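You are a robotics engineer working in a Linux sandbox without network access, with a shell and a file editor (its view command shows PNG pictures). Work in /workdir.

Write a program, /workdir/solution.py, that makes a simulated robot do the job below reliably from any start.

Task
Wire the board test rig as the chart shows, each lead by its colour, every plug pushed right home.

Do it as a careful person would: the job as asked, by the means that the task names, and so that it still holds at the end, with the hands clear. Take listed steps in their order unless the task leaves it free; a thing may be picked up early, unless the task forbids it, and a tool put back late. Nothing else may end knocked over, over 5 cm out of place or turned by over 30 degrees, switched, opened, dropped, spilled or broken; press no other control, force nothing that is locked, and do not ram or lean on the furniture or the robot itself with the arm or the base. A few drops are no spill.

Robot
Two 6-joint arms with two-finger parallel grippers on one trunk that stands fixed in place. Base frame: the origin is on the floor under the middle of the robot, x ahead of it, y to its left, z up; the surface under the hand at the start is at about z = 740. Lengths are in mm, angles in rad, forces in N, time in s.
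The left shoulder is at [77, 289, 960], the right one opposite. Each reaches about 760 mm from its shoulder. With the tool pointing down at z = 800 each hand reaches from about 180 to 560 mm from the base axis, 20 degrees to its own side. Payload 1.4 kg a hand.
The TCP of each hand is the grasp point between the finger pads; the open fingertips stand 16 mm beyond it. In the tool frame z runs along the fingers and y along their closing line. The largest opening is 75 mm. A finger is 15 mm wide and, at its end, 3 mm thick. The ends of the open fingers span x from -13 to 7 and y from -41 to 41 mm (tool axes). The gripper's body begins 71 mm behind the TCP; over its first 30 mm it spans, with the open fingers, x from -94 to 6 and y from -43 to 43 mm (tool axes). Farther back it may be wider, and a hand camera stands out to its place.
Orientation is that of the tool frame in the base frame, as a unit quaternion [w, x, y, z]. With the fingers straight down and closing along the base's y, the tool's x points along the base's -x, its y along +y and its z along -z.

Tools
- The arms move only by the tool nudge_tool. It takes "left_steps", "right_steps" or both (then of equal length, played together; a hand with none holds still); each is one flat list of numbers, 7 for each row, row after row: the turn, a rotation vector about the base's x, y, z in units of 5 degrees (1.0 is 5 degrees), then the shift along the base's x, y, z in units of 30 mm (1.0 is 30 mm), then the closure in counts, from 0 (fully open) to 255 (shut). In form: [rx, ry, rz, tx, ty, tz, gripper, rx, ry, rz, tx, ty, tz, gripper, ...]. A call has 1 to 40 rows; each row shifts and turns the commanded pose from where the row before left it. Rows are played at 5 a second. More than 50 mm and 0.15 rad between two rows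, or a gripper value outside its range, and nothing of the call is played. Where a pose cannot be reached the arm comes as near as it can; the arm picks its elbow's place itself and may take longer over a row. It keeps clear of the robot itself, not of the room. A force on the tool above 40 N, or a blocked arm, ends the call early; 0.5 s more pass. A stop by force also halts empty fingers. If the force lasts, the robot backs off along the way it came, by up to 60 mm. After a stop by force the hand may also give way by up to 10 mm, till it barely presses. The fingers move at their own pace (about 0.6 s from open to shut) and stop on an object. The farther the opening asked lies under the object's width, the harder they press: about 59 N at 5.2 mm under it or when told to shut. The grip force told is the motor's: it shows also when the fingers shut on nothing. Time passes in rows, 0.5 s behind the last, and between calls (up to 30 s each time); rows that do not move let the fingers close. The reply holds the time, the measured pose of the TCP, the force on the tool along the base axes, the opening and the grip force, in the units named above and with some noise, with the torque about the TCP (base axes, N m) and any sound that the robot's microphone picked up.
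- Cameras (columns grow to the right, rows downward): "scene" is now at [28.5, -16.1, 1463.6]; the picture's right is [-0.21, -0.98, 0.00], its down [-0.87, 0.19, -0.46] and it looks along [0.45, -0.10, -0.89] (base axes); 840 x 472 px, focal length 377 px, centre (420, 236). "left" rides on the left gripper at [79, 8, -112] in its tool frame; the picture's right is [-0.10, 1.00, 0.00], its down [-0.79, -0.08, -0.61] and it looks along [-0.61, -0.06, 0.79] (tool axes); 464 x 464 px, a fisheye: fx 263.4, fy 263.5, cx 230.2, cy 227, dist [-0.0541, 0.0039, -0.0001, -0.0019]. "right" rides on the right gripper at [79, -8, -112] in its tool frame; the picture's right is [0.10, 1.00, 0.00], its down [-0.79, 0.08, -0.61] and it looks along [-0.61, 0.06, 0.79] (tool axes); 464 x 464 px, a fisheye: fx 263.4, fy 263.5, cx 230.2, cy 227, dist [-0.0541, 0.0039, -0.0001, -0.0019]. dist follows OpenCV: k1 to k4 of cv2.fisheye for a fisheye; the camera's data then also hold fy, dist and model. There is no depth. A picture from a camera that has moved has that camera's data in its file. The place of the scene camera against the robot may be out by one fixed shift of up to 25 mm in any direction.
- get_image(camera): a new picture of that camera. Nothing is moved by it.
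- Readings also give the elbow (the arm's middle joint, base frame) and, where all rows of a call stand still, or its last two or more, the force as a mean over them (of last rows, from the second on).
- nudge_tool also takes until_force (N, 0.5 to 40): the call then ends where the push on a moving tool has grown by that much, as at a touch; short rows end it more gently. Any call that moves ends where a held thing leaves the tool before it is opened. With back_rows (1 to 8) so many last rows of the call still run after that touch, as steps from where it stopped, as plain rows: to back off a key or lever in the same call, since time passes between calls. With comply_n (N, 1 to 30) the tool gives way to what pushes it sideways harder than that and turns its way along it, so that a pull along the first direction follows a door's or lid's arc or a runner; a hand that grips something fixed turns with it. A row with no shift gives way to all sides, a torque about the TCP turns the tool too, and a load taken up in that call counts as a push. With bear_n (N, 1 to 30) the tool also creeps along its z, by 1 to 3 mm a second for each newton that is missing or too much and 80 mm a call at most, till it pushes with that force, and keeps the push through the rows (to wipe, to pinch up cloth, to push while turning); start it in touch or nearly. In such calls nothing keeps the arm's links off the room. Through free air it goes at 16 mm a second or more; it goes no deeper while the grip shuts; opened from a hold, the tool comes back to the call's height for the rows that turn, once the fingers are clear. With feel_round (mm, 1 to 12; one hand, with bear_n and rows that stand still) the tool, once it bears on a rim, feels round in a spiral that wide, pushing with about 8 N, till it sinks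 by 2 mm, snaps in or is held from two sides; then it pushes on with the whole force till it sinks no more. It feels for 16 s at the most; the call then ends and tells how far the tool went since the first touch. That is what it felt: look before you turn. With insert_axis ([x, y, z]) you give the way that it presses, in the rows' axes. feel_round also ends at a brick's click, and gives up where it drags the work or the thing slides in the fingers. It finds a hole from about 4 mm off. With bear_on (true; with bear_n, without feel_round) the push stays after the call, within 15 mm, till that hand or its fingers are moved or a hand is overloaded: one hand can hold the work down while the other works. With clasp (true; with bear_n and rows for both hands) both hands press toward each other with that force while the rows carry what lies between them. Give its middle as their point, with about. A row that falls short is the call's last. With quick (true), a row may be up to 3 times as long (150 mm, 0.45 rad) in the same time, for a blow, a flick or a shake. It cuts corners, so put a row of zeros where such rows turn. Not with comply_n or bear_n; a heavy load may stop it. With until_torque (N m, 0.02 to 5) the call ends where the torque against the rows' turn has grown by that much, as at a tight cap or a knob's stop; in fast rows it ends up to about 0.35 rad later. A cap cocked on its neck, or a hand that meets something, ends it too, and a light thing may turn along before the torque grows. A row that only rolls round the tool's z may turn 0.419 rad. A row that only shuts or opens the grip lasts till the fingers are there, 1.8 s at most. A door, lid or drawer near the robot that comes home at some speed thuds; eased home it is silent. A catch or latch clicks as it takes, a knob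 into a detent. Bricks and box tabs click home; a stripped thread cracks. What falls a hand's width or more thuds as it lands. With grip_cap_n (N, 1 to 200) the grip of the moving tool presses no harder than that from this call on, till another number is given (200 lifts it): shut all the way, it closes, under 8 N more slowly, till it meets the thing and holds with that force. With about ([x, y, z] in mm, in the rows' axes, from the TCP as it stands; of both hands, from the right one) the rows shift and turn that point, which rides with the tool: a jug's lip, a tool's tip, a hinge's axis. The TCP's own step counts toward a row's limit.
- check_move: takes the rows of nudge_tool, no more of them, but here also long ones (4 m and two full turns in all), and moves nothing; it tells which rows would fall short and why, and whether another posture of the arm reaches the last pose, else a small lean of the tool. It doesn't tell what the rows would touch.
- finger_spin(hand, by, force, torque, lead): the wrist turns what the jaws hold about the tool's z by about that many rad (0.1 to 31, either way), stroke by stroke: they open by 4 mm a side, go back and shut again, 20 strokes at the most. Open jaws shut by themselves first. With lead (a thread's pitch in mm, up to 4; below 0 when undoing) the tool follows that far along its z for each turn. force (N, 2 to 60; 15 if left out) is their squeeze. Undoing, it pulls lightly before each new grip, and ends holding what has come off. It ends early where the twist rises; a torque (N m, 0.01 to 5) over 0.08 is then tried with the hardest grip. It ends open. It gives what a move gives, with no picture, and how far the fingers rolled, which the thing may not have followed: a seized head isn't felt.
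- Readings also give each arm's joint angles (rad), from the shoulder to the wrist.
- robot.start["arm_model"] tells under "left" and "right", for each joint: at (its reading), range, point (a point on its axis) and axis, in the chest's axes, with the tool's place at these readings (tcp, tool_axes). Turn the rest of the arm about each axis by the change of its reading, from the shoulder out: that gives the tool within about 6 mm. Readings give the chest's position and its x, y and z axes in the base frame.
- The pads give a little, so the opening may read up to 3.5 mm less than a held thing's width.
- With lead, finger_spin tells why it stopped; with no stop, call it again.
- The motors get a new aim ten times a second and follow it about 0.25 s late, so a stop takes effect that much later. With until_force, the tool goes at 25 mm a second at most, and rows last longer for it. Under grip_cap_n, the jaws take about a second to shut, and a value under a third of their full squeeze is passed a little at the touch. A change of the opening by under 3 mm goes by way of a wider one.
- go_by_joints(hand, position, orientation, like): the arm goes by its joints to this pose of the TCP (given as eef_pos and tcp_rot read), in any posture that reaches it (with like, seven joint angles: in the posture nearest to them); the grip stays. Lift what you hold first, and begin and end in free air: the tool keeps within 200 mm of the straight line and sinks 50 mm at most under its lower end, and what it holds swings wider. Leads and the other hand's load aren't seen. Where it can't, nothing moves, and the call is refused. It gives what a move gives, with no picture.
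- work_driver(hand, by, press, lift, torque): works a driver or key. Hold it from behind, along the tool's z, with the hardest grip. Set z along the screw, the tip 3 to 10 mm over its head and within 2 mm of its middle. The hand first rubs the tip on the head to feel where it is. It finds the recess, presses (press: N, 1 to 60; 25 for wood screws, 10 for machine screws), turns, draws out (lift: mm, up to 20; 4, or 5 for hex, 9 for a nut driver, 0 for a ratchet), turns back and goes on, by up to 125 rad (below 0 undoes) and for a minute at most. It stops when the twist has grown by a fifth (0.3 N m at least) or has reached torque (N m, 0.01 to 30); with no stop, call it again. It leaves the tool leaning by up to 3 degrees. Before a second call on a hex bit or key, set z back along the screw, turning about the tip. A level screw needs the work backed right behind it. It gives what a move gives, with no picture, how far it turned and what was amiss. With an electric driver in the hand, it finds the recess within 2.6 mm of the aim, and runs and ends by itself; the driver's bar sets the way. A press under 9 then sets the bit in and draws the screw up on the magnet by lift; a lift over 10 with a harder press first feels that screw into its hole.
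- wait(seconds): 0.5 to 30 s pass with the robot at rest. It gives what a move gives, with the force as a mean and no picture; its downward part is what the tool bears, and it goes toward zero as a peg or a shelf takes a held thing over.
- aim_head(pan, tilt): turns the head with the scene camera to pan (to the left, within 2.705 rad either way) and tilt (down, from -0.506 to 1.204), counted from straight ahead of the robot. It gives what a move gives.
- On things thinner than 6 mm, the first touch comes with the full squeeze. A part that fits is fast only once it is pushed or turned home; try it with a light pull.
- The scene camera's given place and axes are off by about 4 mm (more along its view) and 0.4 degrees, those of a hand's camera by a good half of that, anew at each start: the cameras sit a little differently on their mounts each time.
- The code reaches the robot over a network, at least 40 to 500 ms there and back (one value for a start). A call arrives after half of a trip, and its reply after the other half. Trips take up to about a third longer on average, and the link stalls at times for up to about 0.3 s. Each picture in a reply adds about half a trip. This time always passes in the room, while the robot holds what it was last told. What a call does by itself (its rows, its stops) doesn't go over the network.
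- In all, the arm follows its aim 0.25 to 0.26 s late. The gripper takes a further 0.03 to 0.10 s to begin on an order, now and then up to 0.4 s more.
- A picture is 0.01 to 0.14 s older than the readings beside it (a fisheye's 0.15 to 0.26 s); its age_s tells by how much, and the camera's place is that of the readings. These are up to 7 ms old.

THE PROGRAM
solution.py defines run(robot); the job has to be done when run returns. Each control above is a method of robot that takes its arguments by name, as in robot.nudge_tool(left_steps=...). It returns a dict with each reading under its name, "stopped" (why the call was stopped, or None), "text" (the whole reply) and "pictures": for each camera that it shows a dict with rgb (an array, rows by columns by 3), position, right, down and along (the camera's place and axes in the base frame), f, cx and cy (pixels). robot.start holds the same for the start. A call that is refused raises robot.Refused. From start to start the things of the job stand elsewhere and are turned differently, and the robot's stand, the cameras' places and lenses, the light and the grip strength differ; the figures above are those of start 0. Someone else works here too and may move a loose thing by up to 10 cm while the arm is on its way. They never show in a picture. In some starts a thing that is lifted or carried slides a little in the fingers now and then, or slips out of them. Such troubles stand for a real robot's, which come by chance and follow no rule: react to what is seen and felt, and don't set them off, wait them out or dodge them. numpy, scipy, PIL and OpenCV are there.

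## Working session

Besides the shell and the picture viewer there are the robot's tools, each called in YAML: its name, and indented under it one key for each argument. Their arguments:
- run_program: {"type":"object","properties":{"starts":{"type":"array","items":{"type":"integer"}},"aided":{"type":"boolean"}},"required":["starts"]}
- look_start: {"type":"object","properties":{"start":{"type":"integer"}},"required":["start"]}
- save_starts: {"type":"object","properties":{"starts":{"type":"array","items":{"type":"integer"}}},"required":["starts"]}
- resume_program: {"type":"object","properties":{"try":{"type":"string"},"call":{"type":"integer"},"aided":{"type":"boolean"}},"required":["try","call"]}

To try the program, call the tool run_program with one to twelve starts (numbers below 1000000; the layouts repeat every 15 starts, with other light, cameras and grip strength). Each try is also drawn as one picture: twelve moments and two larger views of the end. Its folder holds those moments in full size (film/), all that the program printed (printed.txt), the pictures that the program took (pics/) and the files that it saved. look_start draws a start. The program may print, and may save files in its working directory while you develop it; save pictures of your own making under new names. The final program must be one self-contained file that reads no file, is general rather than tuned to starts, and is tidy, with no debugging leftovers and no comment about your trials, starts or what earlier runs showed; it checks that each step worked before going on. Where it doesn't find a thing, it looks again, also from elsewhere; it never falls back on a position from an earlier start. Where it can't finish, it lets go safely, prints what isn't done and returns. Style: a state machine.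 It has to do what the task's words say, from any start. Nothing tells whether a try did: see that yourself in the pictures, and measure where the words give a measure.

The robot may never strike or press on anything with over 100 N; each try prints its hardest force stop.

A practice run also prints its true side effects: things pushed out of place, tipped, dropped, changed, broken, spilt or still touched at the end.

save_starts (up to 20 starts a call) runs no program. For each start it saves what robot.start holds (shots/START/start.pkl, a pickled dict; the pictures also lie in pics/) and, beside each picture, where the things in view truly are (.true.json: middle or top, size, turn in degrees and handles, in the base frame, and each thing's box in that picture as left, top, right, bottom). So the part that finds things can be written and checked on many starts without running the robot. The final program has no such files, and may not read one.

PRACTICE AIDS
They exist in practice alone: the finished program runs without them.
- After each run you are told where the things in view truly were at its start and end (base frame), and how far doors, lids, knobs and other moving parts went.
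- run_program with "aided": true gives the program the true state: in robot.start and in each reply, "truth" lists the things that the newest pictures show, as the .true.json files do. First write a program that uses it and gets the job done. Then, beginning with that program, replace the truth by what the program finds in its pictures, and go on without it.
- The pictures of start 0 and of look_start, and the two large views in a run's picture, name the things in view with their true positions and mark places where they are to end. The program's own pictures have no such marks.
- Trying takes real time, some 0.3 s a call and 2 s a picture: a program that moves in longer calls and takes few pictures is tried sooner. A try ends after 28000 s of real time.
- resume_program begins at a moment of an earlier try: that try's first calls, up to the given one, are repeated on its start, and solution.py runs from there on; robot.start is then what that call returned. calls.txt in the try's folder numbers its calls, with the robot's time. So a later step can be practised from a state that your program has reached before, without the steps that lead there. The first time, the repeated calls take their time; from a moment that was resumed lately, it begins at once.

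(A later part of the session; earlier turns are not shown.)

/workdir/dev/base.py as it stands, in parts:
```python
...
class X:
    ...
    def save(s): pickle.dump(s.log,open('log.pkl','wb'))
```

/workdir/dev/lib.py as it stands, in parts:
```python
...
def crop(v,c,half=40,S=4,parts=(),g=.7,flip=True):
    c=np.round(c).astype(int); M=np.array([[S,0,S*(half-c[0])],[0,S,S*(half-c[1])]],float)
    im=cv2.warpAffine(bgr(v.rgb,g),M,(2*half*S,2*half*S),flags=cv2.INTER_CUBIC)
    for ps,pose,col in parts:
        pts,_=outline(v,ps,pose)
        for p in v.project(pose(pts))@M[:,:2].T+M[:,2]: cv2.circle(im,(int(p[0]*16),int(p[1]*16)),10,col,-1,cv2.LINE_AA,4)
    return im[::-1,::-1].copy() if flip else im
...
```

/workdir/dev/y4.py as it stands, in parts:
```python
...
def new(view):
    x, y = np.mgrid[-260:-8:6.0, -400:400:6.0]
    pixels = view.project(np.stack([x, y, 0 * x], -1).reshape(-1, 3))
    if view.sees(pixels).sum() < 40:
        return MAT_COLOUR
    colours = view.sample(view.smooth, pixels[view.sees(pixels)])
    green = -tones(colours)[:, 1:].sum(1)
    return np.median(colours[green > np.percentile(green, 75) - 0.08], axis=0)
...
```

```bash
cd /workdir; python3 - <<'E'
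import glob,os,re
for d in sorted(glob.glob('runs/042*')+glob.glob('runs/043*')):
    pics=sorted(p for p in os.listdir(d+'/pics') if p.endswith('.png'))
    rounds=[];cur=0;hand=set()
    for p in pics:
        if 'scene' in p:
            rounds.append(f"{cur}{''.join(sorted(hand))}");cur=0;hand=set()
        else:
            cur+=1;hand.add('L' if 'left' in p else 'R')
    rounds.append(f"{cur}{''.join(sorted(hand))}")
    last=open(d+'/calls.txt').read().strip().split('\n')[-1]
    print(d[5:],rounds,last)
E
sed -n 1150,1650p solution.py
```

```text
042_start260 ['2LR', '0', '0', '14L', '10L', '13R', '12R', '11R', '11R', '11R', '19LR'] 341 476.8 s nudge_tool
042_start261 ['2LR', '0', '0', '15L', '10L', '18R', '12R', '18L', '12R', '17L', '18LR'] 384 494.6 s nudge_tool
042_start262 ['2LR', '0', '0', '15L', '12L', '12L', '26L', '12L', '14L', '18L', '19L'] 509 580.1 s nudge_tool
042_start263 ['2LR', '0', '0', '12L', '11L', '15R', '10R', '12L', '15R', '13R', '21LR'] 405 416.6 s nudge_tool
042_start264 ['2LR', '0', '0', '14L', '12L', '11R', '13R', '14R', '12R', '13R', '29LR'] 379 538.0 s nudge_tool
042_start265 ['2LR', '0', '0', '11L', '11L', '13R', '10R', '13L', '13R', '17L', '21LR'] 363 411.8 s nudge_tool
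042_start266 ['2LR', '0', '0', '13L', '14L', '3R', '15L', '13L', '21L', '29R', '22R', '22LR'] 461 719.9 s nudge_tool
042_start267 ['2LR', '0', '0', '12L', '11L', '13R', '11R', '14R', '13L', '14L', '17R', '32LR'] 435 498.9 s nudge_tool
043_start268 ['2LR', '0', '0', '11L', '12L', '12R', '12R', '13R', '11R', '16R', '21LR'] 356 400.5 s nudge_tool
043_start269 ['2LR', '0', '0', '15L', '14L', '13R', '15R', '14R', '14R', '14R', '22LR'] 393 582.5 s nudge_tool
043_start270 ['2LR', '0', '0', '12L', '11L', '15R', '10R', '10R', '18R', '12R', '22LR'] 368 417.3 s nudge_tool
043_start271 ['2LR', '0', '0', '11L', '10L', '14R', '11R', '12R', '10R', '13R', '21LR'] 344 379.5 s nudge_tool
043_start272 ['2LR', '0', '0', '13L', '12L', '13R', '10R', '12R', '10R', '18R', '20LR'] 362 409.8 s nudge_tool
043_start273 ['2LR', '0', '0', '12L', '13L', '11R', '10R', '18R', '13R', '13L', '20LR'] 366 412.3 s nudge_tool
043_start274 ['2LR', '0', '0', '13L', '12L', '12R', '13R', '19R', '10R', '12R', '20LR'] 366 469.6 s nudge_tool

    def rise(self, arm):
        if self.rig and arm.pose.p[2] < 100:
            arm.go(arm.pose.shifted((120 - arm.pose.p[2]) * Z), stride=20)

    def park(self, but=None):
        for arm in self.arms:
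            parks = [Pose(TOOL_DOWN, place) for place in PARKS[arm.hand]]
            park = next((park for park in parks if self.rig and arm.reaches(self.rig.inv() @ park)), parks[-1])
            if arm is not but and np.linalg.norm(arm.read.p - park.p) > 30:
                self.rise(arm)
                arm.set_gap(FULL_OPENING)
                if arm.move([park], stride=40):
                    arm.move([Pose(TOOL_DOWN, (arm.read.p + park.p) / 2 + [60, 0, 30]), park], stride=40)

    def head_view(self):
        view = View(self.robot.get_image(camera="scene")["pictures"]["scene"])
        view.pose = self.head_to_rig @ view.told
        return view

    def place_rig(self):
        """Take the rig's pose from a picture of the head's, if that shows it."""
        view = self.head_view()
        head = locate_rig(view)
        if head:
            self.head_to_rig = head @ view.told.inv()
            rig = self.head_to_rig.inv()
            self.rig = Pose(heading(yaw_of(rig)), [*rig.p[:2], BENCH_Z])
            for arm in self.arms:
                arm.rig = self.rig
        return head is not None

    def visit(self, arm, poses):
        """Bring the open hand to the first of these poses that it can reach, with the other one out of the way."""
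        for pose in filter(arm.reaches, poses):
            self.park(but=arm)
            self.rise(arm)
            arm.set_gap(FULL_OPENING)
            if arm.may_go(pose):
                return not arm.go(pose, stride=40)
        return False

    def view_from_above(self, arm, place, yaw=0.0):
        """Bring the hand to where its camera overlooks this place on the bench."""
        poses = [Pose(heading(turned, np.radians(pitch)) @ TOOL_DOWN, [*place[:2], 120] - back * heading(turned)[:, 0])
                 for turned in (np.clip(yaw, -0.6, 0.6), 0, -0.6, 0.6) for back, pitch in OVERLOOKS]
        return self.visit(arm, poses)

    def lying_plugs(self, view, colour, near=None):
        view.hidden = view.hidden | view.cover(self.plugged_parts(), 2)
        ports = self.open_ports(colour)
        kinds = sorted({PORTS[port].kind for port in ports})
        plugs = find_plugs(view, colour, kinds, near, 180)[:len(ports)]
        return plugs

    def leads_to_do(self):
        """The leads with an open port that are still worth a try; one that is begun comes alone."""
        colours = [colour for colour in WIRING if self.open_ports(colour) and self.rounds[colour] < ROUNDS_A_LEAD]
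        begun = [colour for colour in colours if len(self.open_ports(colour)) == 1 and self.rounds[colour] < 6]
        return begun[:1] or colours

    def hanging_cables(self):
        return [hanging_part(ports) for colour, ports in WIRING.items() if not self.open_ports(colour)]

    def choose(self, plugs):
        """Match the plugs with the open ports, left with left, and plan for the first that can be grasped."""
        ports = sorted(self.open_ports(self.colour), key=lambda port: -PORTS[port].y)
        if len(plugs) == 2:
            way = plugs[0].pose.R[:, 1] + plugs[1].pose.R[:, 1]
            plugs = sorted(plugs, key=lambda plug: -middle(plug) @ way)
        kinds, wanted = [plug.kind for plug in plugs], [PORTS[port].kind for port in ports]
        if kinds == wanted[::-1] != wanted or len(plugs) == 1 and kinds[0] != wanted[0]:
            ports = ports[::-1]

        def rank(pair):
            """An end waits if it has failed twice or would be carried over the other one."""
            port = pair[1]
            outward = np.sign(2 * PORTS[port].y - sum(PORTS[name].y for name in ports))
            others = [middle(plug)[1] for plug in plugs if plug is not pair[0]]
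            room = min((outward * (PORTS[port].y - y) for y in others), default=0)
            return self.failed_grasps[port] // 2, -min(room, 40), WIRING[self.colour].index(port)

        plans = []
        for plug, port in sorted(zip(plugs, ports), key=rank):
            arms = self.nearer_first((middle(plug) + 2 * port_pose(port).p) / 3)
            shift = PAD_SHIFTS[self.failed_grasps[port] % len(PAD_SHIFTS)]
            plans.append(plan_grasp(plug._replace(kind=PORTS[port].kind), port, arms, self.taken, shift))
            if plans[-1] and plans[-1].direct:
                return plans[-1]
        return next(filter(None, plans), None)

    def grips(self, kind):
        return -3.2 < self.arm.gap - SHAPES[kind].width < 0.3

    def fit_hold(self, view, spreads):
        """Fit the plug in the fingers anew, and search wider if it seems to have slid.  Gives the share that fits."""
        arm, kind, pose = self.arm, self.plan.plug.kind, view.pose
        view.hidden = view.rim | other_leads(view, self.colour, 3)
        view.pose = arm.mount
        if self.colour == "black":
            view.hidden |= view.cover(fingertips(arm.gap), 1)
        fit = fit_plug(view, self.colour, kind, self.hold, variances(*spreads))
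        wide = variances(0.01, 0.15, 0.02, 3, 0.4, 3)
        starts = [self.hold @ Pose(turn(pitch * Y), up * Z) for pitch in (0, -0.2, 0.2) for up in (0, -3, 3)]
        fits = [fit_plug(view, self.colour, kind, self.hold, wide, start) for start in starts]
        slid = max(fits, key=lambda other: other.share)
        if slid.share > max(0.5, fit.share + 0.15) and (self.colour != "black" or self.doubt in (2, 4)):
            fit = slid
        if fit.share > 0.4:
            self.hold = fit.pose
        view.pose = pose
        return fit.share

    def let_go(self):
        """Open the fingers a little and lift them off the plug."""
        arm = self.arm
        self.hold = None
        arm.grip(self.shape.width + 2 * SIDE_ROOM)
        clear = arm.pose.shifted(20 * upward(arm.pose) - 2 * X)
        arm.go(clear, clear.shifted([-5, 0, 30]), stride=10)

    def forget_misses(self):
        self.misses, self.drift = [], np.zeros(2)
        self.doubt = 0  # grows with each miss, till the plug is laid down and grasped anew

    def shove(self, before, force):
        """From where the held plug stands, push it into its port with a force that rises to this."""
        arm, tip, way = self.arm, self.hold(self.shape.pin * X), 0.7 * max(-self.held.p[0], 0)
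        arm.aim = Pose(arm.aim.R, arm.read(tip) - arm.aim.R @ tip)
        arm.press(tip, in_row((0, before), (way, force), 7) + [(way, force)] * 2)

    def give_up_grasp(self):
        self.failed_grasps[self.plan.port] += 1
        self.let_go()
        return self.next_lead

    def judge_seat(self, arm, port):
        """Look at a port from just above it, and note whether its plug is home.  Gives how far that stands out."""
        view = self.look(arm)
        view.hidden = view.hidden | view.cover(self.plugged_parts(but=port), 1)
        out = standing_out(view, port, self.taken[port]) if view.registered else None
        self.home.discard(port)
        if port in self.latched and out is not None and out < FLUSH[PORTS[port].kind] + 1.5 * bool(self.regrips[port]):
            self.home.add(port)
        return out

    # -- states

    def find_rig(self):
        self.park()
        return self.next_lead if self.place_rig() else self.look_round

    def look_round(self):
        """The rig wasn't seen: lift the hands, which may hide it, and look again, also to the sides."""
        for arm in self.arms:
            arm.move([arm.aim.moved(OUT_OF_SIGHT)])
        pan, tilt = self.robot.start["head pan, tilt"]
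        for aside, up in ((0, 0), (0.4, 0.1), (-0.4, 0.1), (0.9, 0.1), (-0.9, 0.1), (0, 0.3)):
            self.robot.aim_head(pan=pan + aside, tilt=min(tilt, 1.2) - up)
            if self.place_rig():
                return self.next_lead
        return self.finish

    def next_lead(self):
        if not self.leads_to_do():
            return self.inspect
        self.inspected.clear()
        return self.survey

    def survey(self):
        """Find the leads from the head, with the arms out of the way, and pick the one that is least in a tangle."""
        self.park()
        view = self.head_view()
        plugs = {colour: self.lying_plugs(view, colour) for colour in self.leads_to_do()}

        def room(colour):
            """From its plugs to the other leads, and from their plugs to where it will hang."""
            path = hanging_part(WIRING[colour])
            others = [plug for other in plugs if other != colour for plug in plugs[other]]
            rooms = ([room_beside(view, plug) for plug in plugs[colour]]
                     + [np.linalg.norm(path - middle(plug), axis=1).min() for plug in others])
            return min(rooms + [AMPLE_ROOM]) - 2 * list(WIRING).index(colour) - 3 * self.rounds[colour]

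        self.colour = max(plugs, key=room)
        self.rounds[self.colour] += 1
        self.plan = self.choose(plugs[self.colour])
        return self.calibrate if self.plan else self.scan

    def scan(self):
        """Look for the lead with the hands, all round its port."""
        y = PORTS[self.open_ports(self.colour)[0]].y
        for place in np.array([(-60, y, 0), (-170, y, 0), (-90, y - 160, 0), (-90, y + 160, 0)], float):
            arm = next((arm for arm in self.nearer_first(place) if self.view_from_above(arm, place)), None)
            self.plan = self.choose(self.lying_plugs(self.look(arm), self.colour)) if arm else None
            if self.plan:
                return self.calibrate
        return self.next_lead

    def calibrate(self):
        """Before a hand's first grasp, find its camera's place on it."""
        arm, y, views = self.arm, middle(self.plan.plug)[1], []
        for x, aside in ((-130, 0), (-150, -40), (-120, 40), (-160, -90), (-160, 90)):
            poses = [Pose(heading(yaw) @ TOOL_DOWN, [x, y + aside, 85]) for yaw in (0, -0.6, 0.6)]
            if not arm.calibrated and self.visit(arm, poses):
                views.append(arm.picture())
                arm.calibrate(views)
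        if not arm.calibrated:
            self.rounds[self.colour] += 1
        return self.sight if self.rounds[self.colour] <= ROUNDS_A_LEAD else self.next_lead

    def sight(self):
        """Find the plug again from the hand; it may have been moved meanwhile."""
        for _ in range(3):
            arm, before = self.arm, self.plan.plug
            if not self.view_from_above(arm, middle(before), yaw_of(before.pose)):
                self.park(but=arm)
                arm.go(grasp_pose(before, self.plan.grasp)[0].shifted(60 * Z), stride=30)
            view = self.look()
            plan = self.choose(self.lying_plugs(view, self.colour, middle(before))) if view.registered else None
            if plan is None:
                return self.lost
            self.plan = plan
            if plan.arm is not arm and not plan.arm.calibrated:
                return self.calibrate
            if plan.arm is arm and np.linalg.norm(middle(plan.plug) - middle(before)) < 70:
                self.plan = plan._replace(plug=track_plug(view, plan.plug) or plan.plug)
                return self.approach
        return self.next_lead

    def lost(self):
        """The hand didn't find the plug: look again from the head and, now and then, with the hands."""
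        self.rounds[self.colour] += 1
        rounds = self.rounds[self.colour]
        return self.scan if rounds % 4 == 0 and rounds < ROUNDS_A_LEAD else self.next_lead

    def approach(self):
        """Come down over the plug.  Where a cable hangs over it, pass that with shut fingers and push it aside."""
        arm = self.arm
        tool, gap = grasp_pose(self.plan.plug, self.plan.grasp)
        aside = way_in(self.plan.plug, self.hanging_cables())
        if aside is None:
            back = 0 if clear_of(tool, gap, (), 12) else 9
            arm.set_gap(gap)
            arm.go(tool.shifted([-6 - back, 0, 85]), tool.shifted([-back, 0, 24]), stride=20)
            return self.straddle
        low = tool.shifted((self.shape.height + 1.5) * Z)
        arm.set_gap(1.0)
        arm.go(low.shifted(aside + [-6, 0, 70]), low.shifted(aside + 26 * Z), stride=20)
        for height in (10, 0):
            self.look()
            arm.creep(low.shifted(aside + height * Z))
        self.look()
        arm.set_gap(gap - 2 * SIDE_ROOM + 6)
        arm.creep(low)
        return self.straddle

    def straddle(self):
        """Lower the open fingers to either side of the plug, following it in the pictures."""
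        arm, plug, grasp = self.arm, self.plan.plug, self.plan.grasp
        gap = grasp_pose(plug, grasp)[1]
        snug = gap - 2 * SIDE_ROOM + 2.5
        narrow = self.failed_grasps[self.plan.port] > 0
        for attempt in range(4):
            view = self.look()
            plug = track_plug(view, plug)
            if plug is None:
                return self.give_up_grasp()
            narrow |= attempt == 0 and room_beside(view, plug) < gap / 2 + 3
            tool = grasp_pose(plug, grasp)[0]
            arm.set_gap(gap if not narrow else snug if self.shape.round else snug + 3.5)
            arm.creep(tool.shifted(16 * Z))
            self.look()
            if narrow:  # slide down the plug's sides, to keep off a lead that runs beside it
                arm.creep(tool.shifted((self.shape.height - 4.5) * Z))
                arm.grip(snug)
                self.look()
            for hop in (0, 0 if narrow else 8):
                arm.creep(tool, hop=hop)
                plug = track_plug(self.look(), plug)
                if plug is None:
                    return self.give_up_grasp()
                tool = grasp_pose(plug, grasp)[0]
                along, aside, up = (arm.pose.p - tool.p) @ heading(yaw_of(plug.pose))
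                if abs(along) < 3 and abs(aside) < 4 and up < 1.8 or up > 5:
                    break
            self.plan = self.plan._replace(plug=plug)
            if abs(along) < 3 and abs(aside) < 4 and up < (3.0 if narrow else 2.2):
                break
            narrow = up >= 2.2 and not narrow
            arm.go(arm.pose.shifted(20 * Z), stride=10)
        else:
            return self.give_up_grasp()
        return self.grip

    def grip(self):
        """Shut the fingers; the opening tells which plug they hold."""
        arm, plug = self.arm, self.plan.plug
        lying = arm.pose.inv() @ plug.pose
        arm.grip(0)
        ports = [port for port in (self.plan.port, *self.open_ports(self.colour)) if self.grips(PORTS[port].kind)]
        if not ports:
            return self.give_up_grasp()
        self.plan = self.plan._replace(port=ports[0], plug=plug._replace(kind=PORTS[ports[0]].kind))
        along, across, pads = unit(lying.R[:, 0] * [1, 0, 1]), Y * np.sign(lying.R[1, 1]), self.plan.grasp.pads
        front = lying(-pads * X) * [1, 0, 1] + pads * along
        self.hold = Pose(np.stack([along, across, np.cross(along, across)], 1), front)
        self.forget_misses()
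        self.fit_hold(self.look(), (0.01, 0.02, 0.03, 1.5, 0.5, 0.5))
        way, aside = self.held.R[:, 0] * [1, 1, 0], way_in(plug, self.hanging_cables())
        drawn = arm.pose.shifted(14 * Z - 22 * way + (0 if aside is None else aside))  # out from under any cable
        arm.go(drawn if way[0] > 0 and arm.reaches(drawn) and arm.may_go(drawn) else arm.pose.shifted(14 * Z), stride=8)
        if not self.grips(self.plan.plug.kind):
            return self.give_up_grasp()
        self.fit_hold(self.look(), (0.01, 0.02, 0.01, 0.5, 0.3, 0.5))
        return self.carry if self.plan.direct else self.lay_down

    def carry(self):
        """Take the plug to just before its port."""
        arm, port = self.arm, self.plan.port
        for seat in islice(seats_for(arm, port, self.hold, SPARES), 4):
            for route in routes(self.held, port, seat.R):
                poses = [pose @ self.hold.inv() for pose in route]
                if arm.may_go(*poses):
                    self.attitude = seat.R
                    arm.go(*poses, stride=14)
                    return self.aim
        return self.lay_down

    def aim(self):
        """Line the pin up with the hole."""
        arm, port = self.arm, self.plan.port
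        if not self.grips(self.plan.plug.kind):
            return self.give_up_grasp()
        self.fit_hold(self.look(), (0.01, 0.02, 0.01, 0.5, 0.3, 0.5))
        entered = pin_at(port, 4, self.attitude) @ self.hold.inv()
        if self.doubt >= DOUBT_A_GRASP or not (clear_of(entered, arm.gap, (), 0) and arm.reaches(entered)):
            return self.lay_down
        wanted = np.r_[-HOVER, best_aim(self.misses) - self.drift]
        goal = pin_at(port, 0, self.attitude).shifted(wanted) @ self.hold.inv()
        for gain in (1, 0.8, 0.7, 0.7, 0.7):
            trouble = arm.creep(goal, gain)
            seen = self.look().registered
            off = self.tip - wanted
            if not self.grips(self.plan.plug.kind):
                return self.give_up_grasp()
            if trouble or seen and np.abs(off[1:]).max() < 0.8 and abs(off[0]) < 2.5:
                break
        if not seen or np.linalg.norm(off) > 6:
            self.doubt += 3
            return self.carry
        self.hover = arm.aim = arm.aim.shifted(self.rig.R @ (off * [0, -0.6, -0.6]))
        return self.touch

    def touch(self):
        """Go forward and press lightly; the pin enters the hole or meets the panel beside it."""
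        arm, way = self.arm, 1.5 - self.tip[0]
        arm.snapped = False
        steps = in_row((0, 0), (way, 0), 10) + in_row((way, 0), (way + 1.5, 3.5), 7)
        arm.press(self.hold(self.shape.pin * X), steps + in_row(steps[-1], (way + 1.5, TOUCH_FORCE), 6))
        self.look()
        if not self.grips(self.plan.plug.kind):
            return self.give_up_grasp()
        if arm.snapped:
            return self.press_home
        return self.push if self.pin_is_in(2.0, 3.5) or self.pin_is_in(0.5, 1.3) else self.back_off

    def back_off(self):
        """After a miss, draw back, and allow for how the arm strayed on its way in."""
        tip = self.tip
        self.drift += 0.6 * np.clip(tip[1:] - best_aim(self.misses), -3, 3)
        self.misses.append(tip[1:])
        self.doubt += 1 if tip[0] < 4 else 4  # a pin that seems to be in the panel isn't held as was thought
        self.arm.move([self.arm.aim, self.hover], stride=12)
        return self.aim

    def push(self):
        """Push harder and harder until the plug snaps in.  A pin that stalls early stands on the panel."""
        arm = self.arm
        for before, force in zip((TOUCH_FORCE, *PUSH_FORCES), PUSH_FORCES):
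            self.shove(before, force)
            if not arm.snapped:
                self.fit_hold(self.look(), (0.01, 0.02, 0.01, 1.0, 0.3, 0.5))
            if arm.snapped:
                return self.press_home
            if not (self.pin_is_in(0.55 * self.shape.pin, 1.4 + 0.1 * self.tip[0]) or self.plan.port in self.taken):
                return self.back_off
        return self.release

    def press_home(self):
        """The snap comes a little before the end of the way, so push once more."""
        self.shove(TOUCH_FORCE, HOME_FORCE)
        return self.release

    def release(self):
        """Let go of the plug in its port and see how it sits."""
        arm, port = self.arm, self.plan.port
        out = -self.held.p[0]
        arm.move([arm.read], stride=20)
        self.taken[port] = self.colour
        self.let_go()
        if arm.snapped:
            self.latched.add(port)
        seen = self.judge_seat(arm, port)
        return self.after_seat(arm, port, out if seen is None else seen)

    def after_seat(self, arm, port, out):
        """Plan to grip the plug once more, unless it is home."""
        if port in self.home or self.regrips[port] >= REGRIPS_A_PORT:
            return self.next_lead
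        self.regrips[port] += 1
        self.colour, kind = self.taken[port], PORTS[port].kind
        out = np.clip(out, 0, SHAPES[kind].pin)
        for spare, grasp in product(SPARES, PLUGGING_GRASPS):
            grasp = grasp._replace(pads=min(grasp.pads + 3, 26))
            for seat in seats_for(arm, port, hold_of(kind, grasp), [spare], out + 2):
                self.plan = Plan(Plug(self.colour, kind, seat.shifted(-out * X)), port, arm, grasp, True)
                return self.regrip
        return self.next_lead

    def regrip(self):
        """Grip a plug that stands in its port, to push it right home or, if that was of no use, to put it in anew."""
        arm, plug, port = self.arm, self.plan.plug, self.plan.port
        tool = plug.pose @ hold_of(plug.kind, self.plan.grasp).inv()
        arm.set_gap(self.shape.width + 2 * SIDE_ROOM)
        arm.go(tool.shifted(24 * upward(tool) - 4 * X), stride=12)
        for up, back in ((16, 3), (0, 1), (0, 0)):
            self.look()
            arm.creep(tool.shifted(up * upward(tool) - back * X))
        self.look()
        self.hold = arm.pose.inv() @ plug.pose
        arm.snapped = False
        arm.grip(0)
        if arm.gap < 3:
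            del self.taken[port]
            self.latched.discard(port)
            return self.give_up_grasp()
        if not self.grips(plug.kind):
            return self.release
        self.fit_hold(self.look(), (0.01, 0.05, 0.02, 2.0, 0.5, 1.0))
        if port in self.latched or arm.snapped:
            return self.press_home
        if self.regrips[port] != 2:
            return self.push
        del self.taken[port]
        self.forget_misses()
        arm.go(arm.pose.shifted(-(self.shape.pin + 20) * X), stride=6)
        return self.carry

    def lay_down(self):
        """Put the plug on the bench, turned towards its port, where a hand can take it for plugging."""
        arm, plug, port, start = self.arm, self.plan.plug, self.plan.port, self.held
        hold = hold_of(plug.kind)
        pluggers = [other for other in self.arms if other.reaches(port_pose(port) @ hold.inv())] or self.arms
        y, turned = PORTS[port].y, yaw_of(start)
        spots = [(x, y + aside, yaw) for x in (-50, -80, -120, -170) for aside in (0, -30, 30, -70, 70, -130, 130)
                 for yaw in np.radians(np.arange(-120, 121, 30)) if abs(wrap(yaw - turned)) < 2.2
                 and all(abs(y + aside - PORTS[other].y) > 25 for other in self.taken)]
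        spots.sort(key=lambda spot: np.hypot(spot[0] + 80, spot[1] - y) + 100 * abs(spot[2]))
        raised = Pose(start.R, [min(start.p[0], -self.shape.pin - HOVER), start.p[1], CARRY_Z])
        goal, tries = Pose(start.R, [*raised.p[:2], self.shape.height / 2]), 0
        for lying in (self.shape.lying(*spot) for spot in spots):
            tool = lying @ self.hold.inv()
            if (tries < 25 and clear_of(tool, 2 * SIDE_ROOM + self.shape.width, self.taken) and comes_down_to(arm, tool)
                    and any(comes_down_to(other, lying @ hold.inv()) for other in pluggers)):
                if arm.may_go(raised @ self.hold.inv(), tool.shifted(50 * Z), tool, tool.shifted(-12 * X)):
                    goal = lying
                    break
                tries += 1
        arm.go(*(pose @ self.hold.inv() for pose in (raised, goal.shifted(50 * Z), goal.shifted(16 * Z))), stride=14)
        self.look()
        arm.creep(goal.shifted(Z) @ self.hold.inv())
        self.let_go()
        return self.next_lead

    def inspect(self):
        """At the end, look at each plug once more."""
        for port in sorted(set(self.taken) - self.inspected, key=lambda port: -PORTS[port].y):
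            self.inspected.add(port)
            kind, seat = PORTS[port].kind, port_pose(port)
            poses = [(seat @ hold_of(kind, grasp).inv()).shifted([-12, 0, 55]) for grasp in PLUGGING_GRASPS]
            for arm in self.nearer_first(seat.p):
                if self.visit(arm, poses):
                    out = self.judge_seat(arm, port)
                    if port not in self.home:
                        return self.after_seat(arm, port, 2.0 if out is None else out)
                    break
        return self.finish

    def recover(self):
        """After a refused call or a failed reckoning, free the hand and go on."""
        return self.find_rig if self.rig is None else self.lay_down if self.hold else self.next_lead

    def finish(self):
        if self.hold:
            self.let_go()
        self.park()
        return None


def run(robot):
    Job(robot).run()
```

View /workdir/runs/042_start266/film.png

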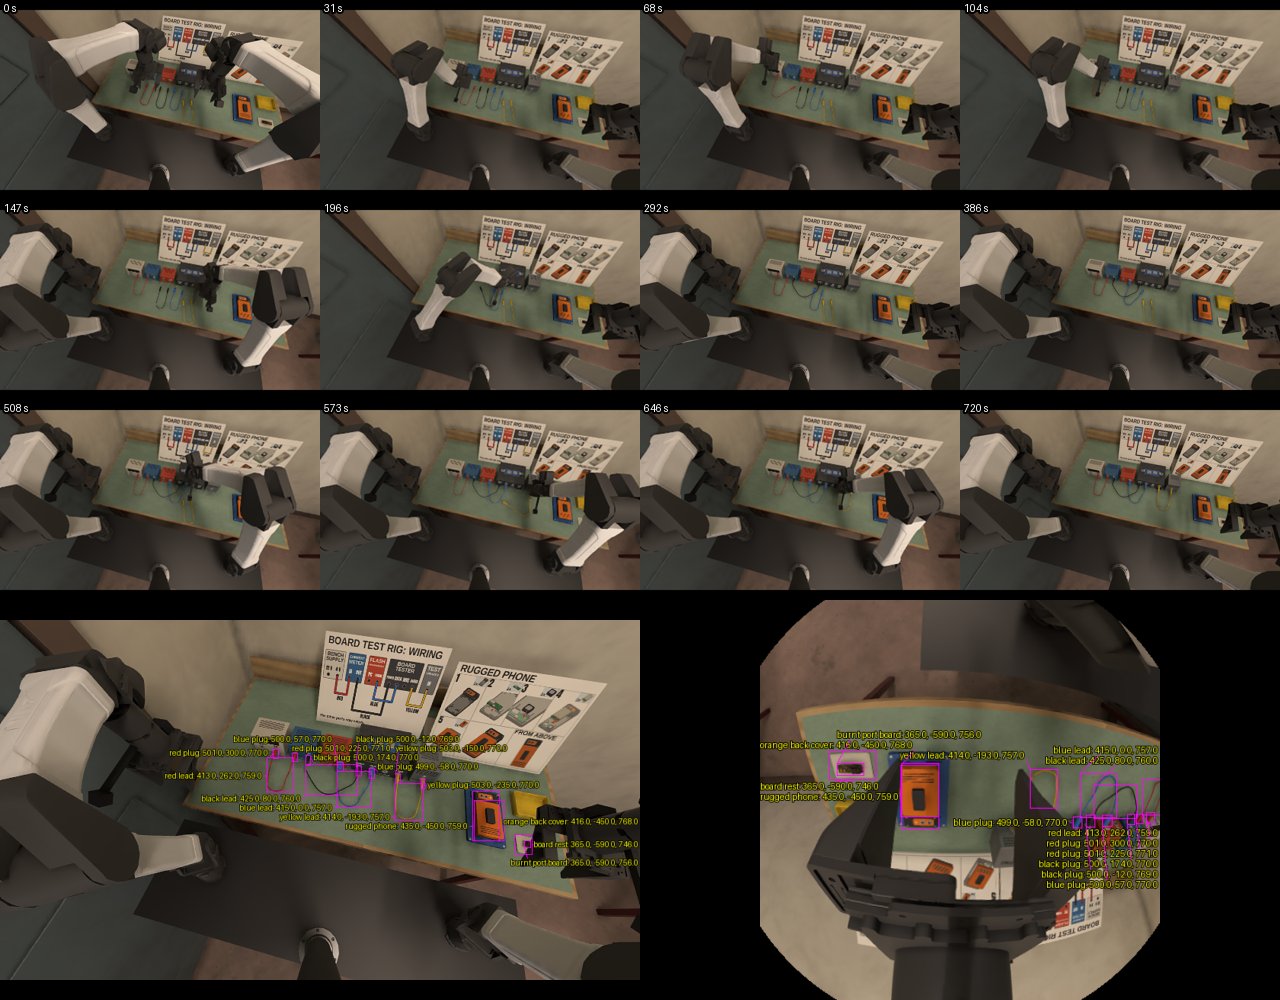

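```bash
cd /workdir; ls runs/042_start266/pics | grep png | tr '\n' ' '; echo; ls runs/042_start266/film; ls dev
```

```text
000_left.png 000_right.png 000_scene.png 003_scene.png 005_scene.png 010_left.png 015_left.png 020_left.png 025_left.png 027_left.png 030_left.png 032_left.png 035_left.png 040_left.png 043_left.png 046_left.png 049_left.png 056_left.png 060_scene.png 065_left.png 070_left.png 073_left.png 075_left.png 078_left.png 081_left.png 086_left.png 088_left.png 091_left.png 093_left.png 096_left.png 098_left.png 101_left.png 108_left.png 112_scene.png 117_right.png 122_right.png 126_right.png 129_scene.png 134_left.png 139_left.png 141_left.png 143_left.png 146_left.png 148_left.png 151_left.png 156_left.png 158_left.png 160_left.png 163_left.png 165_left.png 167_left.png 170_left.png 177_left.png 180_scene.png 185_left.png 189_left.png 192_left.png 194_left.png 196_left.png 199_left.png 204_left.png 206_left.png 208_left.png 210_left.png 213_left.png 215_left.png 222_left.png 225_scene.png 230_left.png 234_left.png 236_left.png 239_left.png 241_left.png 243_left.png 245_left.png 247_left.png 250_left.png 252_left.png 255_left.png 257_left.png 259_left.png 263_left.png 267_left.png 269_left.png 271_left.png 273_left.png 276_left.png 278_left.png 284_left.png 288_scene.png 293_right.png 297_right.png 299_right.png 301_right.png 304_right.png 306_right.png 308_right.png 311_right.png 313_right.png 315_right.png 318_right.png 323_right.png 325_right.png 327_right.png 329_right.png 331_right.png 333_right.png 336_right.png 338_right.png 340_right.png 342_right.png 344_right.png 346_right.png 348_right.png 351_right.png 353_right.png 355_right.png 357_right.png 363_right.png 367_scene.png 372_right.png 376_right.png 378_right.png 380_right.png 382_right.png 385_right.png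 389_right.png 392_right.png 394_right.png 396_right.png 398_right.png 400_right.png 402_right.png 404_right.png 406_right.png 409_right.png 411_right.png 413_right.png 415_right.png 417_right.png 419_right.png 426_right.png 429_scene.png 434_right.png 438_right.png 440_right.png 442_right.png 444_right.png 447_right.png 451_right.png 453_right.png 456_right.png 458_right.png 460_right.png 462_right.png 464_right.png 470_right.png 476_left.png 480_left.png 484_left.png 488_left.png 493_right.png 497_right.png 501_right.png 505_right.png 
00_0s.png
01_31s.png
02_68s.png
03_104s.png
04_147s.png
05_196s.png
06_292s.png
07_386s.png
08_508s.png
09_573s.png
10_646s.png
11_720s.png
ba1.pkl
ba1.py
ba2.pkl
ba2.py
base.py
calib.pkl
cam.py
ckA.pkl
e1.py
e2.py
e3.py
e4.py
e5.py
e6.py
e_tmp.py
ed.py
f1.py
f2.py
final.sh
final_v7.txt
final_v8.txt
final_v9.txt
fold.pkl
fold.py
g1.py
g2.py
g3.py
h1.py
h2.py
h3.py
harness.py
k1.py
kin.py
l1.py
lib.py
mk.sh
mont.py
o1.py
o2.py
o3.py
o4.py
r1.py
s1.py
s2.py
s3.py
scenes.pkl
seats.py
sheet.py
src_v2
src_v3
src_v4
src_v5
src_v5b
src_v6
src_v7
src_v8
src_v9
sum.py
t1.pkl
t1.py
t10.py
t11.py
t12.py
t13.py
t14.py
t15.py
t16.py
t17.py
t2.py
t3.py
t4.py
t5.py
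t6.py
t7.py
t8.py
t9.py
tex.pkl
v1.py
v2.py
v3.py
x1.py
x2.py
x3.py
x4.py
x5.py
x6.py
x_fault.py
x_push.py
y1.py
y2.py
y3.py
y4.py
y5.py
y6.py
```

```bash
cd /workdir; cat > dev/strip.py <<'E'
import sys,os
from PIL import Image,ImageDraw
d,a,b,out=sys.argv[1],int(sys.argv[2]),int(sys.argv[3]),sys.argv[4]
ps=[p for p in sorted(os.listdir(d+'/pics')) if p.endswith('.png') and 'scene' not in p and a<=int(p[:3])<=b]
W=250;cols=7;rows=(len(ps)+cols-1)//cols
S=Image.new('RGB',(W*cols,W*rows))
for i,p in enumerate(ps):
    im=Image.open(d+'/pics/'+p).convert('RGB').crop((110,110,360,360)).rotate(180)
    ImageDraw.Draw(im).text((3,3),p[:-4],fill=(255,255,0))
    S.paste(im,(W*(i%cols),W*(i//cols)))
S.save(out)
E
mkdir -p /tmp/v; python3 dev/strip.py runs/042_start266 288 367 /tmp/v/266a.png; python3 dev/strip.py runs/042_start266 367 470 /tmp/v/266b.png;  ls runs/042_start262/pics | grep png | tr '\n' ' '; echo; echo; ls runs/042_start267/pics | grep png | tr '\n' ' '; echo; echo; ls runs/042_start264/pics | grep png | tr '\n' ' '
```

```text
000_left.png 000_right.png 000_scene.png 003_scene.png 005_scene.png 062_left.png 067_left.png 072_left.png 128_left.png 131_left.png 133_left.png 135_left.png 139_left.png 167_left.png 169_left.png 172_left.png 174_left.png 177_left.png 179_left.png 184_left.png 188_scene.png 193_left.png 198_left.png 200_left.png 203_left.png 205_left.png 208_left.png 213_left.png 215_left.png 218_left.png 220_left.png 223_left.png 230_left.png 233_scene.png 238_left.png 243_left.png 245_left.png 247_left.png 250_left.png 253_left.png 257_left.png 260_left.png 262_left.png 264_left.png 267_left.png 274_left.png 277_scene.png 282_left.png 286_left.png 289_left.png 291_left.png 293_left.png 296_left.png 302_left.png 304_left.png 306_left.png 308_left.png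 311_left.png 313_left.png 315_left.png 317_left.png 319_left.png 322_left.png 324_left.png 326_left.png 328_left.png 331_left.png 333_left.png 335_left.png 337_left.png 339_left.png 342_left.png 348_left.png 351_scene.png 356_left.png 360_left.png 362_left.png 364_left.png 367_left.png 370_left.png 374_left.png 376_left.png 378_left.png 380_left.png 383_left.png 389_left.png 392_scene.png 397_left.png 401_left.png 403_left.png 405_left.png 407_left.png 410_left.png 415_left.png 417_left.png 419_left.png 421_left.png 423_left.png 425_left.png 428_left.png 434_left.png 437_scene.png 442_left.png 446_left.png 448_left.png 450_left.png 452_left.png 454_left.png 457_left.png 459_left.png 461_left.png 464_left.png 468_left.png 470_left.png 472_left.png 474_left.png 477_left.png 479_left.png 481_left.png 487_left.png 490_scene.png 495_left.png 499_left.png 501_left.png 503_left.png 505_left.png 507_left.png 511_left.png 514_left.png 516_left.png 518_left.png 520_left.png 526_left.png 530_left.png 534_left.png 537_left.png 540_left.png 543_left.png 546_left.png 549_left.png 

000_left.png 000_right.png 000_scene.png 003_scene.png 005_scene.png 010_left.png 015_left.png 019_left.png 024_left.png 026_left.png 029_left.png 031_left.png 034_left.png 039_left.png 041_left.png 044_left.png 051_left.png 055_scene.png 060_left.png 065_left.png 067_left.png 070_left.png 072_left.png 075_left.png 080_left.png 082_left.png 085_left.png 088_left.png 095_left.png 099_scene.png 104_right.png 109_right.png 113_right.png 118_right.png 120_right.png 123_right.png 125_right.png 128_right.png 133_right.png 135_right.png 137_right.png 140_right.png 147_right.png 150_scene.png 155_right.png 159_right.png 162_right.png 164_right.png 166_right.png 169_right.png 174_right.png 176_right.png 178_right.png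 181_right.png 188_right.png 191_scene.png 196_right.png 200_right.png 203_right.png 205_right.png 207_right.png 210_right.png 214_right.png 217_right.png 219_right.png 221_right.png 223_right.png 226_right.png 228_right.png 235_right.png 238_scene.png 243_left.png 247_left.png 249_left.png 251_left.png 254_left.png 257_left.png 261_left.png 263_left.png 265_left.png 268_left.png 270_left.png 272_left.png 279_left.png 282_scene.png 287_left.png 291_left.png 293_left.png 295_left.png 298_left.png 301_left.png 305_left.png 307_left.png 309_left.png 311_left.png 314_left.png 316_left.png 318_left.png 325_left.png 328_scene.png 333_right.png 337_right.png 339_right.png 342_right.png 344_right.png 346_right.png 349_right.png 351_right.png 353_right.png 355_right.png 357_right.png 360_right.png 362_right.png 364_right.png 367_right.png 369_right.png 371_right.png 377_scene.png 382_left.png 386_left.png 388_left.png 391_left.png 393_left.png 396_left.png 398_left.png 400_left.png 402_left.png 404_left.png 406_left.png 409_left.png 411_left.png 414_left.png 416_left.png 419_left.png 423_left.png 425_left.png 427_left.png 429_left.png 431_left.png 433_left.png 436_left.png 442_left.png 446_left.png 450_left.png 453_left.png 457_left.png 462_right.png 465_right.png 469_right.png 473_right.png 

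000_left.png 000_right.png 000_scene.png 003_scene.png 004_scene.png 009_left.png 014_left.png 019_left.png 021_left.png 024_left.png 026_left.png 029_left.png 034_left.png 037_left.png 039_left.png 042_left.png 044_left.png 047_left.png 054_left.png 058_scene.png 063_left.png 068_left.png 071_left.png 073_left.png 076_left.png 079_left.png 084_left.png 086_left.png 089_left.png 091_left.png 094_left.png 101_left.png 105_scene.png 110_right.png 115_right.png 119_right.png 122_right.png 124_right.png 126_right.png 130_right.png 134_right.png 137_right.png 139_right.png 146_right.png 150_scene.png 155_right.png 159_right.png 162_right.png 164_right.png 166_right.png 169_right.png 174_right.png 176_right.png 178_right.png 180_right.png 183_right.png 185_right.png 192_right.png 195_scene.png 200_right.png 204_right.png 207_right.png 209_right.png 211_right.png 214_right.png 218_right.png 221_right.png 223_right.png 225_right.png 227_right.png 229_right.png 232_right.png 238_right.png 242_scene.png 247_right.png 251_right.png 253_right.png 255_right.png 258_right.png 261_right.png 265_right.png 267_right.png 269_right.png 272_right.png 274_right.png 280_right.png 284_scene.png 289_right.png 293_right.png 295_right.png 297_right.png 299_right.png 303_right.png 307_right.png 309_right.png 311_right.png 313_right.png 315_right.png 318_right.png 324_right.png 327_scene.png 332_right.png 336_right.png 338_right.png 340_right.png 342_right.png 344_right.png 348_right.png 352_right.png 354_right.png 356_right.png 358_right.png 360_right.png 363_right.png 365_right.png 367_right.png 369_right.png 371_right.png 373_right.png 375_right.png 378_right.png 384_right.png 389_left.png 393_left.png 397_left.png 402_right.png 406_right.png 410_right.png 414_right.png 418_right.png 
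```

View /tmp/v/266a.png

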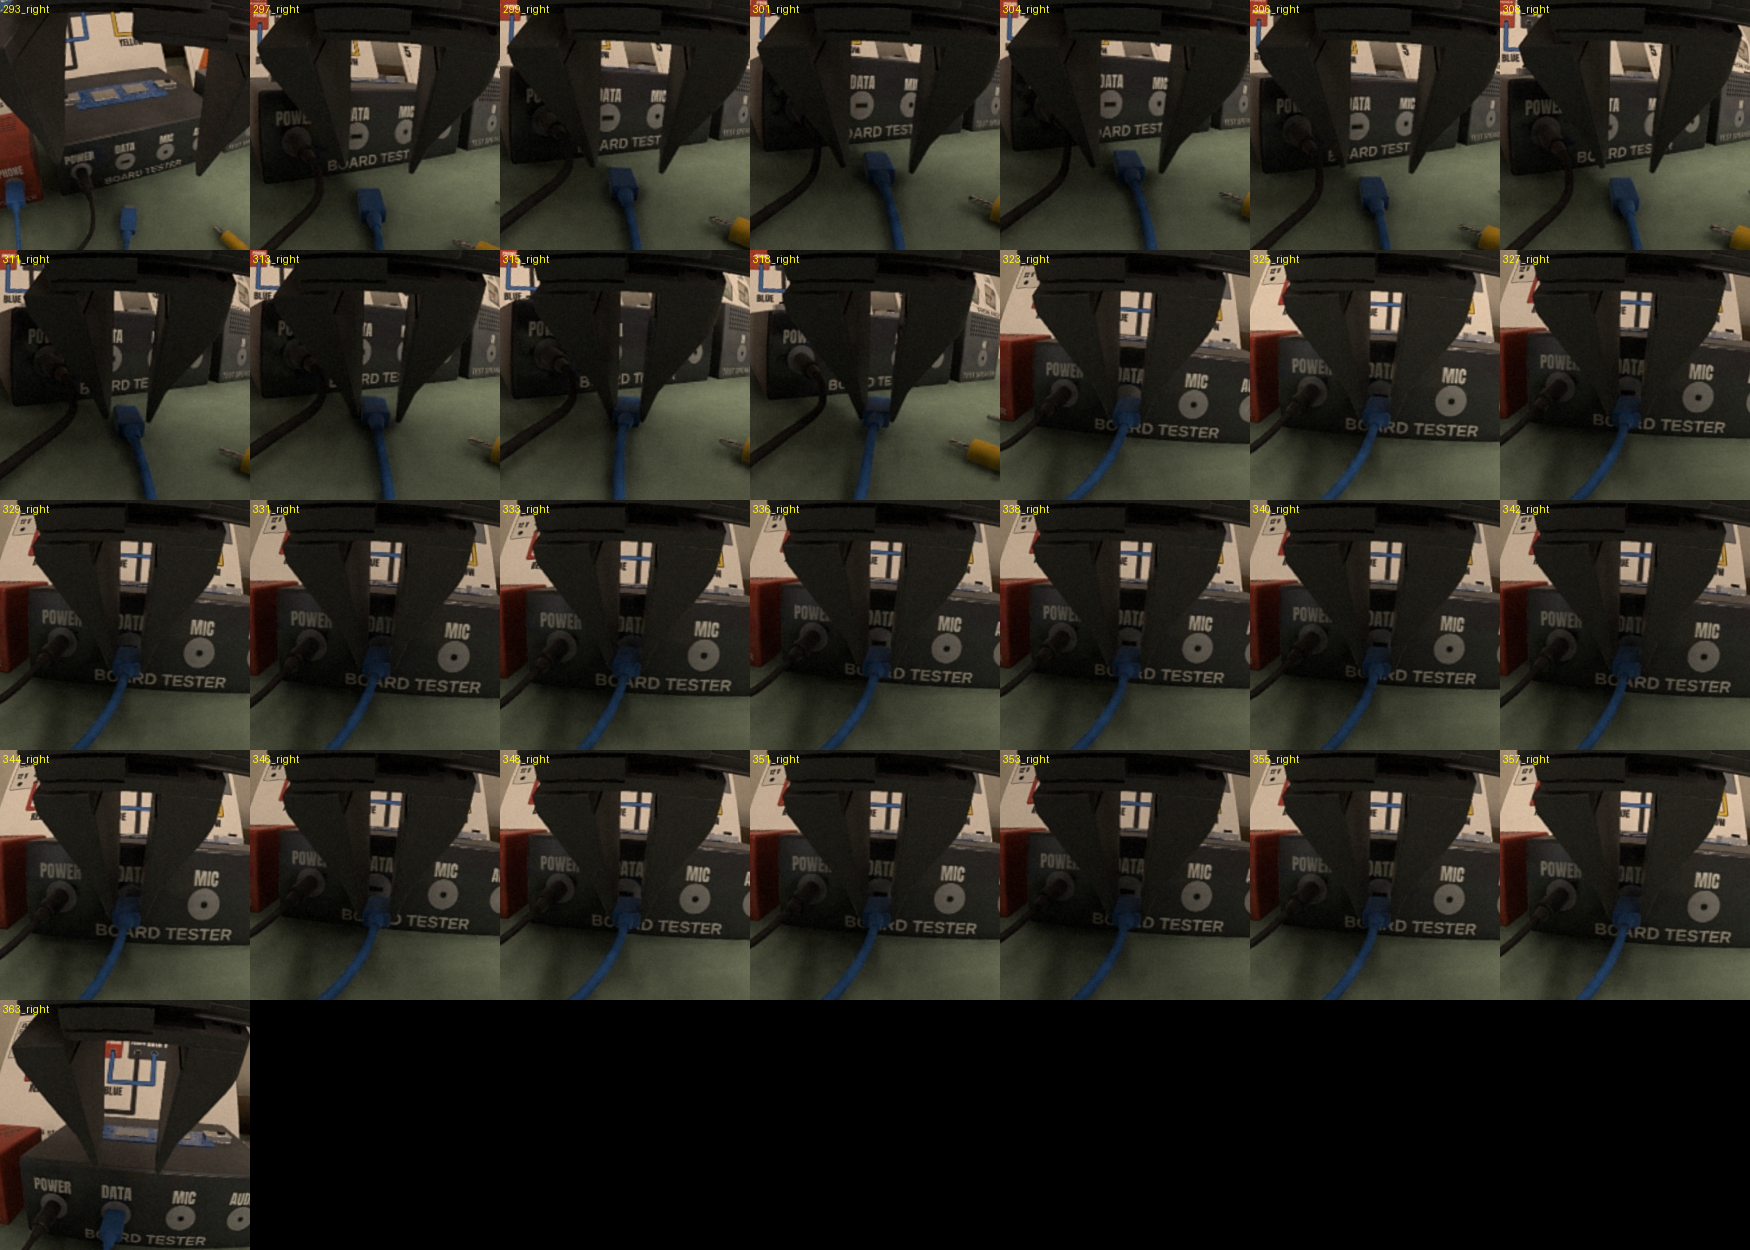

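```bash
cd /workdir; python3 dev/strip.py runs/042_start262 277 351 /tmp/v/262a.png; python3 dev/strip.py runs/042_start267 328 442 /tmp/v/267a.png; python3 dev/strip.py runs/042_start266 112 126 /tmp/v/266c.png; python3 dev/strip.py runs/042_start264 327 384 /tmp/v/264a.png; python3 dev/strip.py runs/042_start266 225 284 /tmp/v/266d.png
```

```text
(no output)
```

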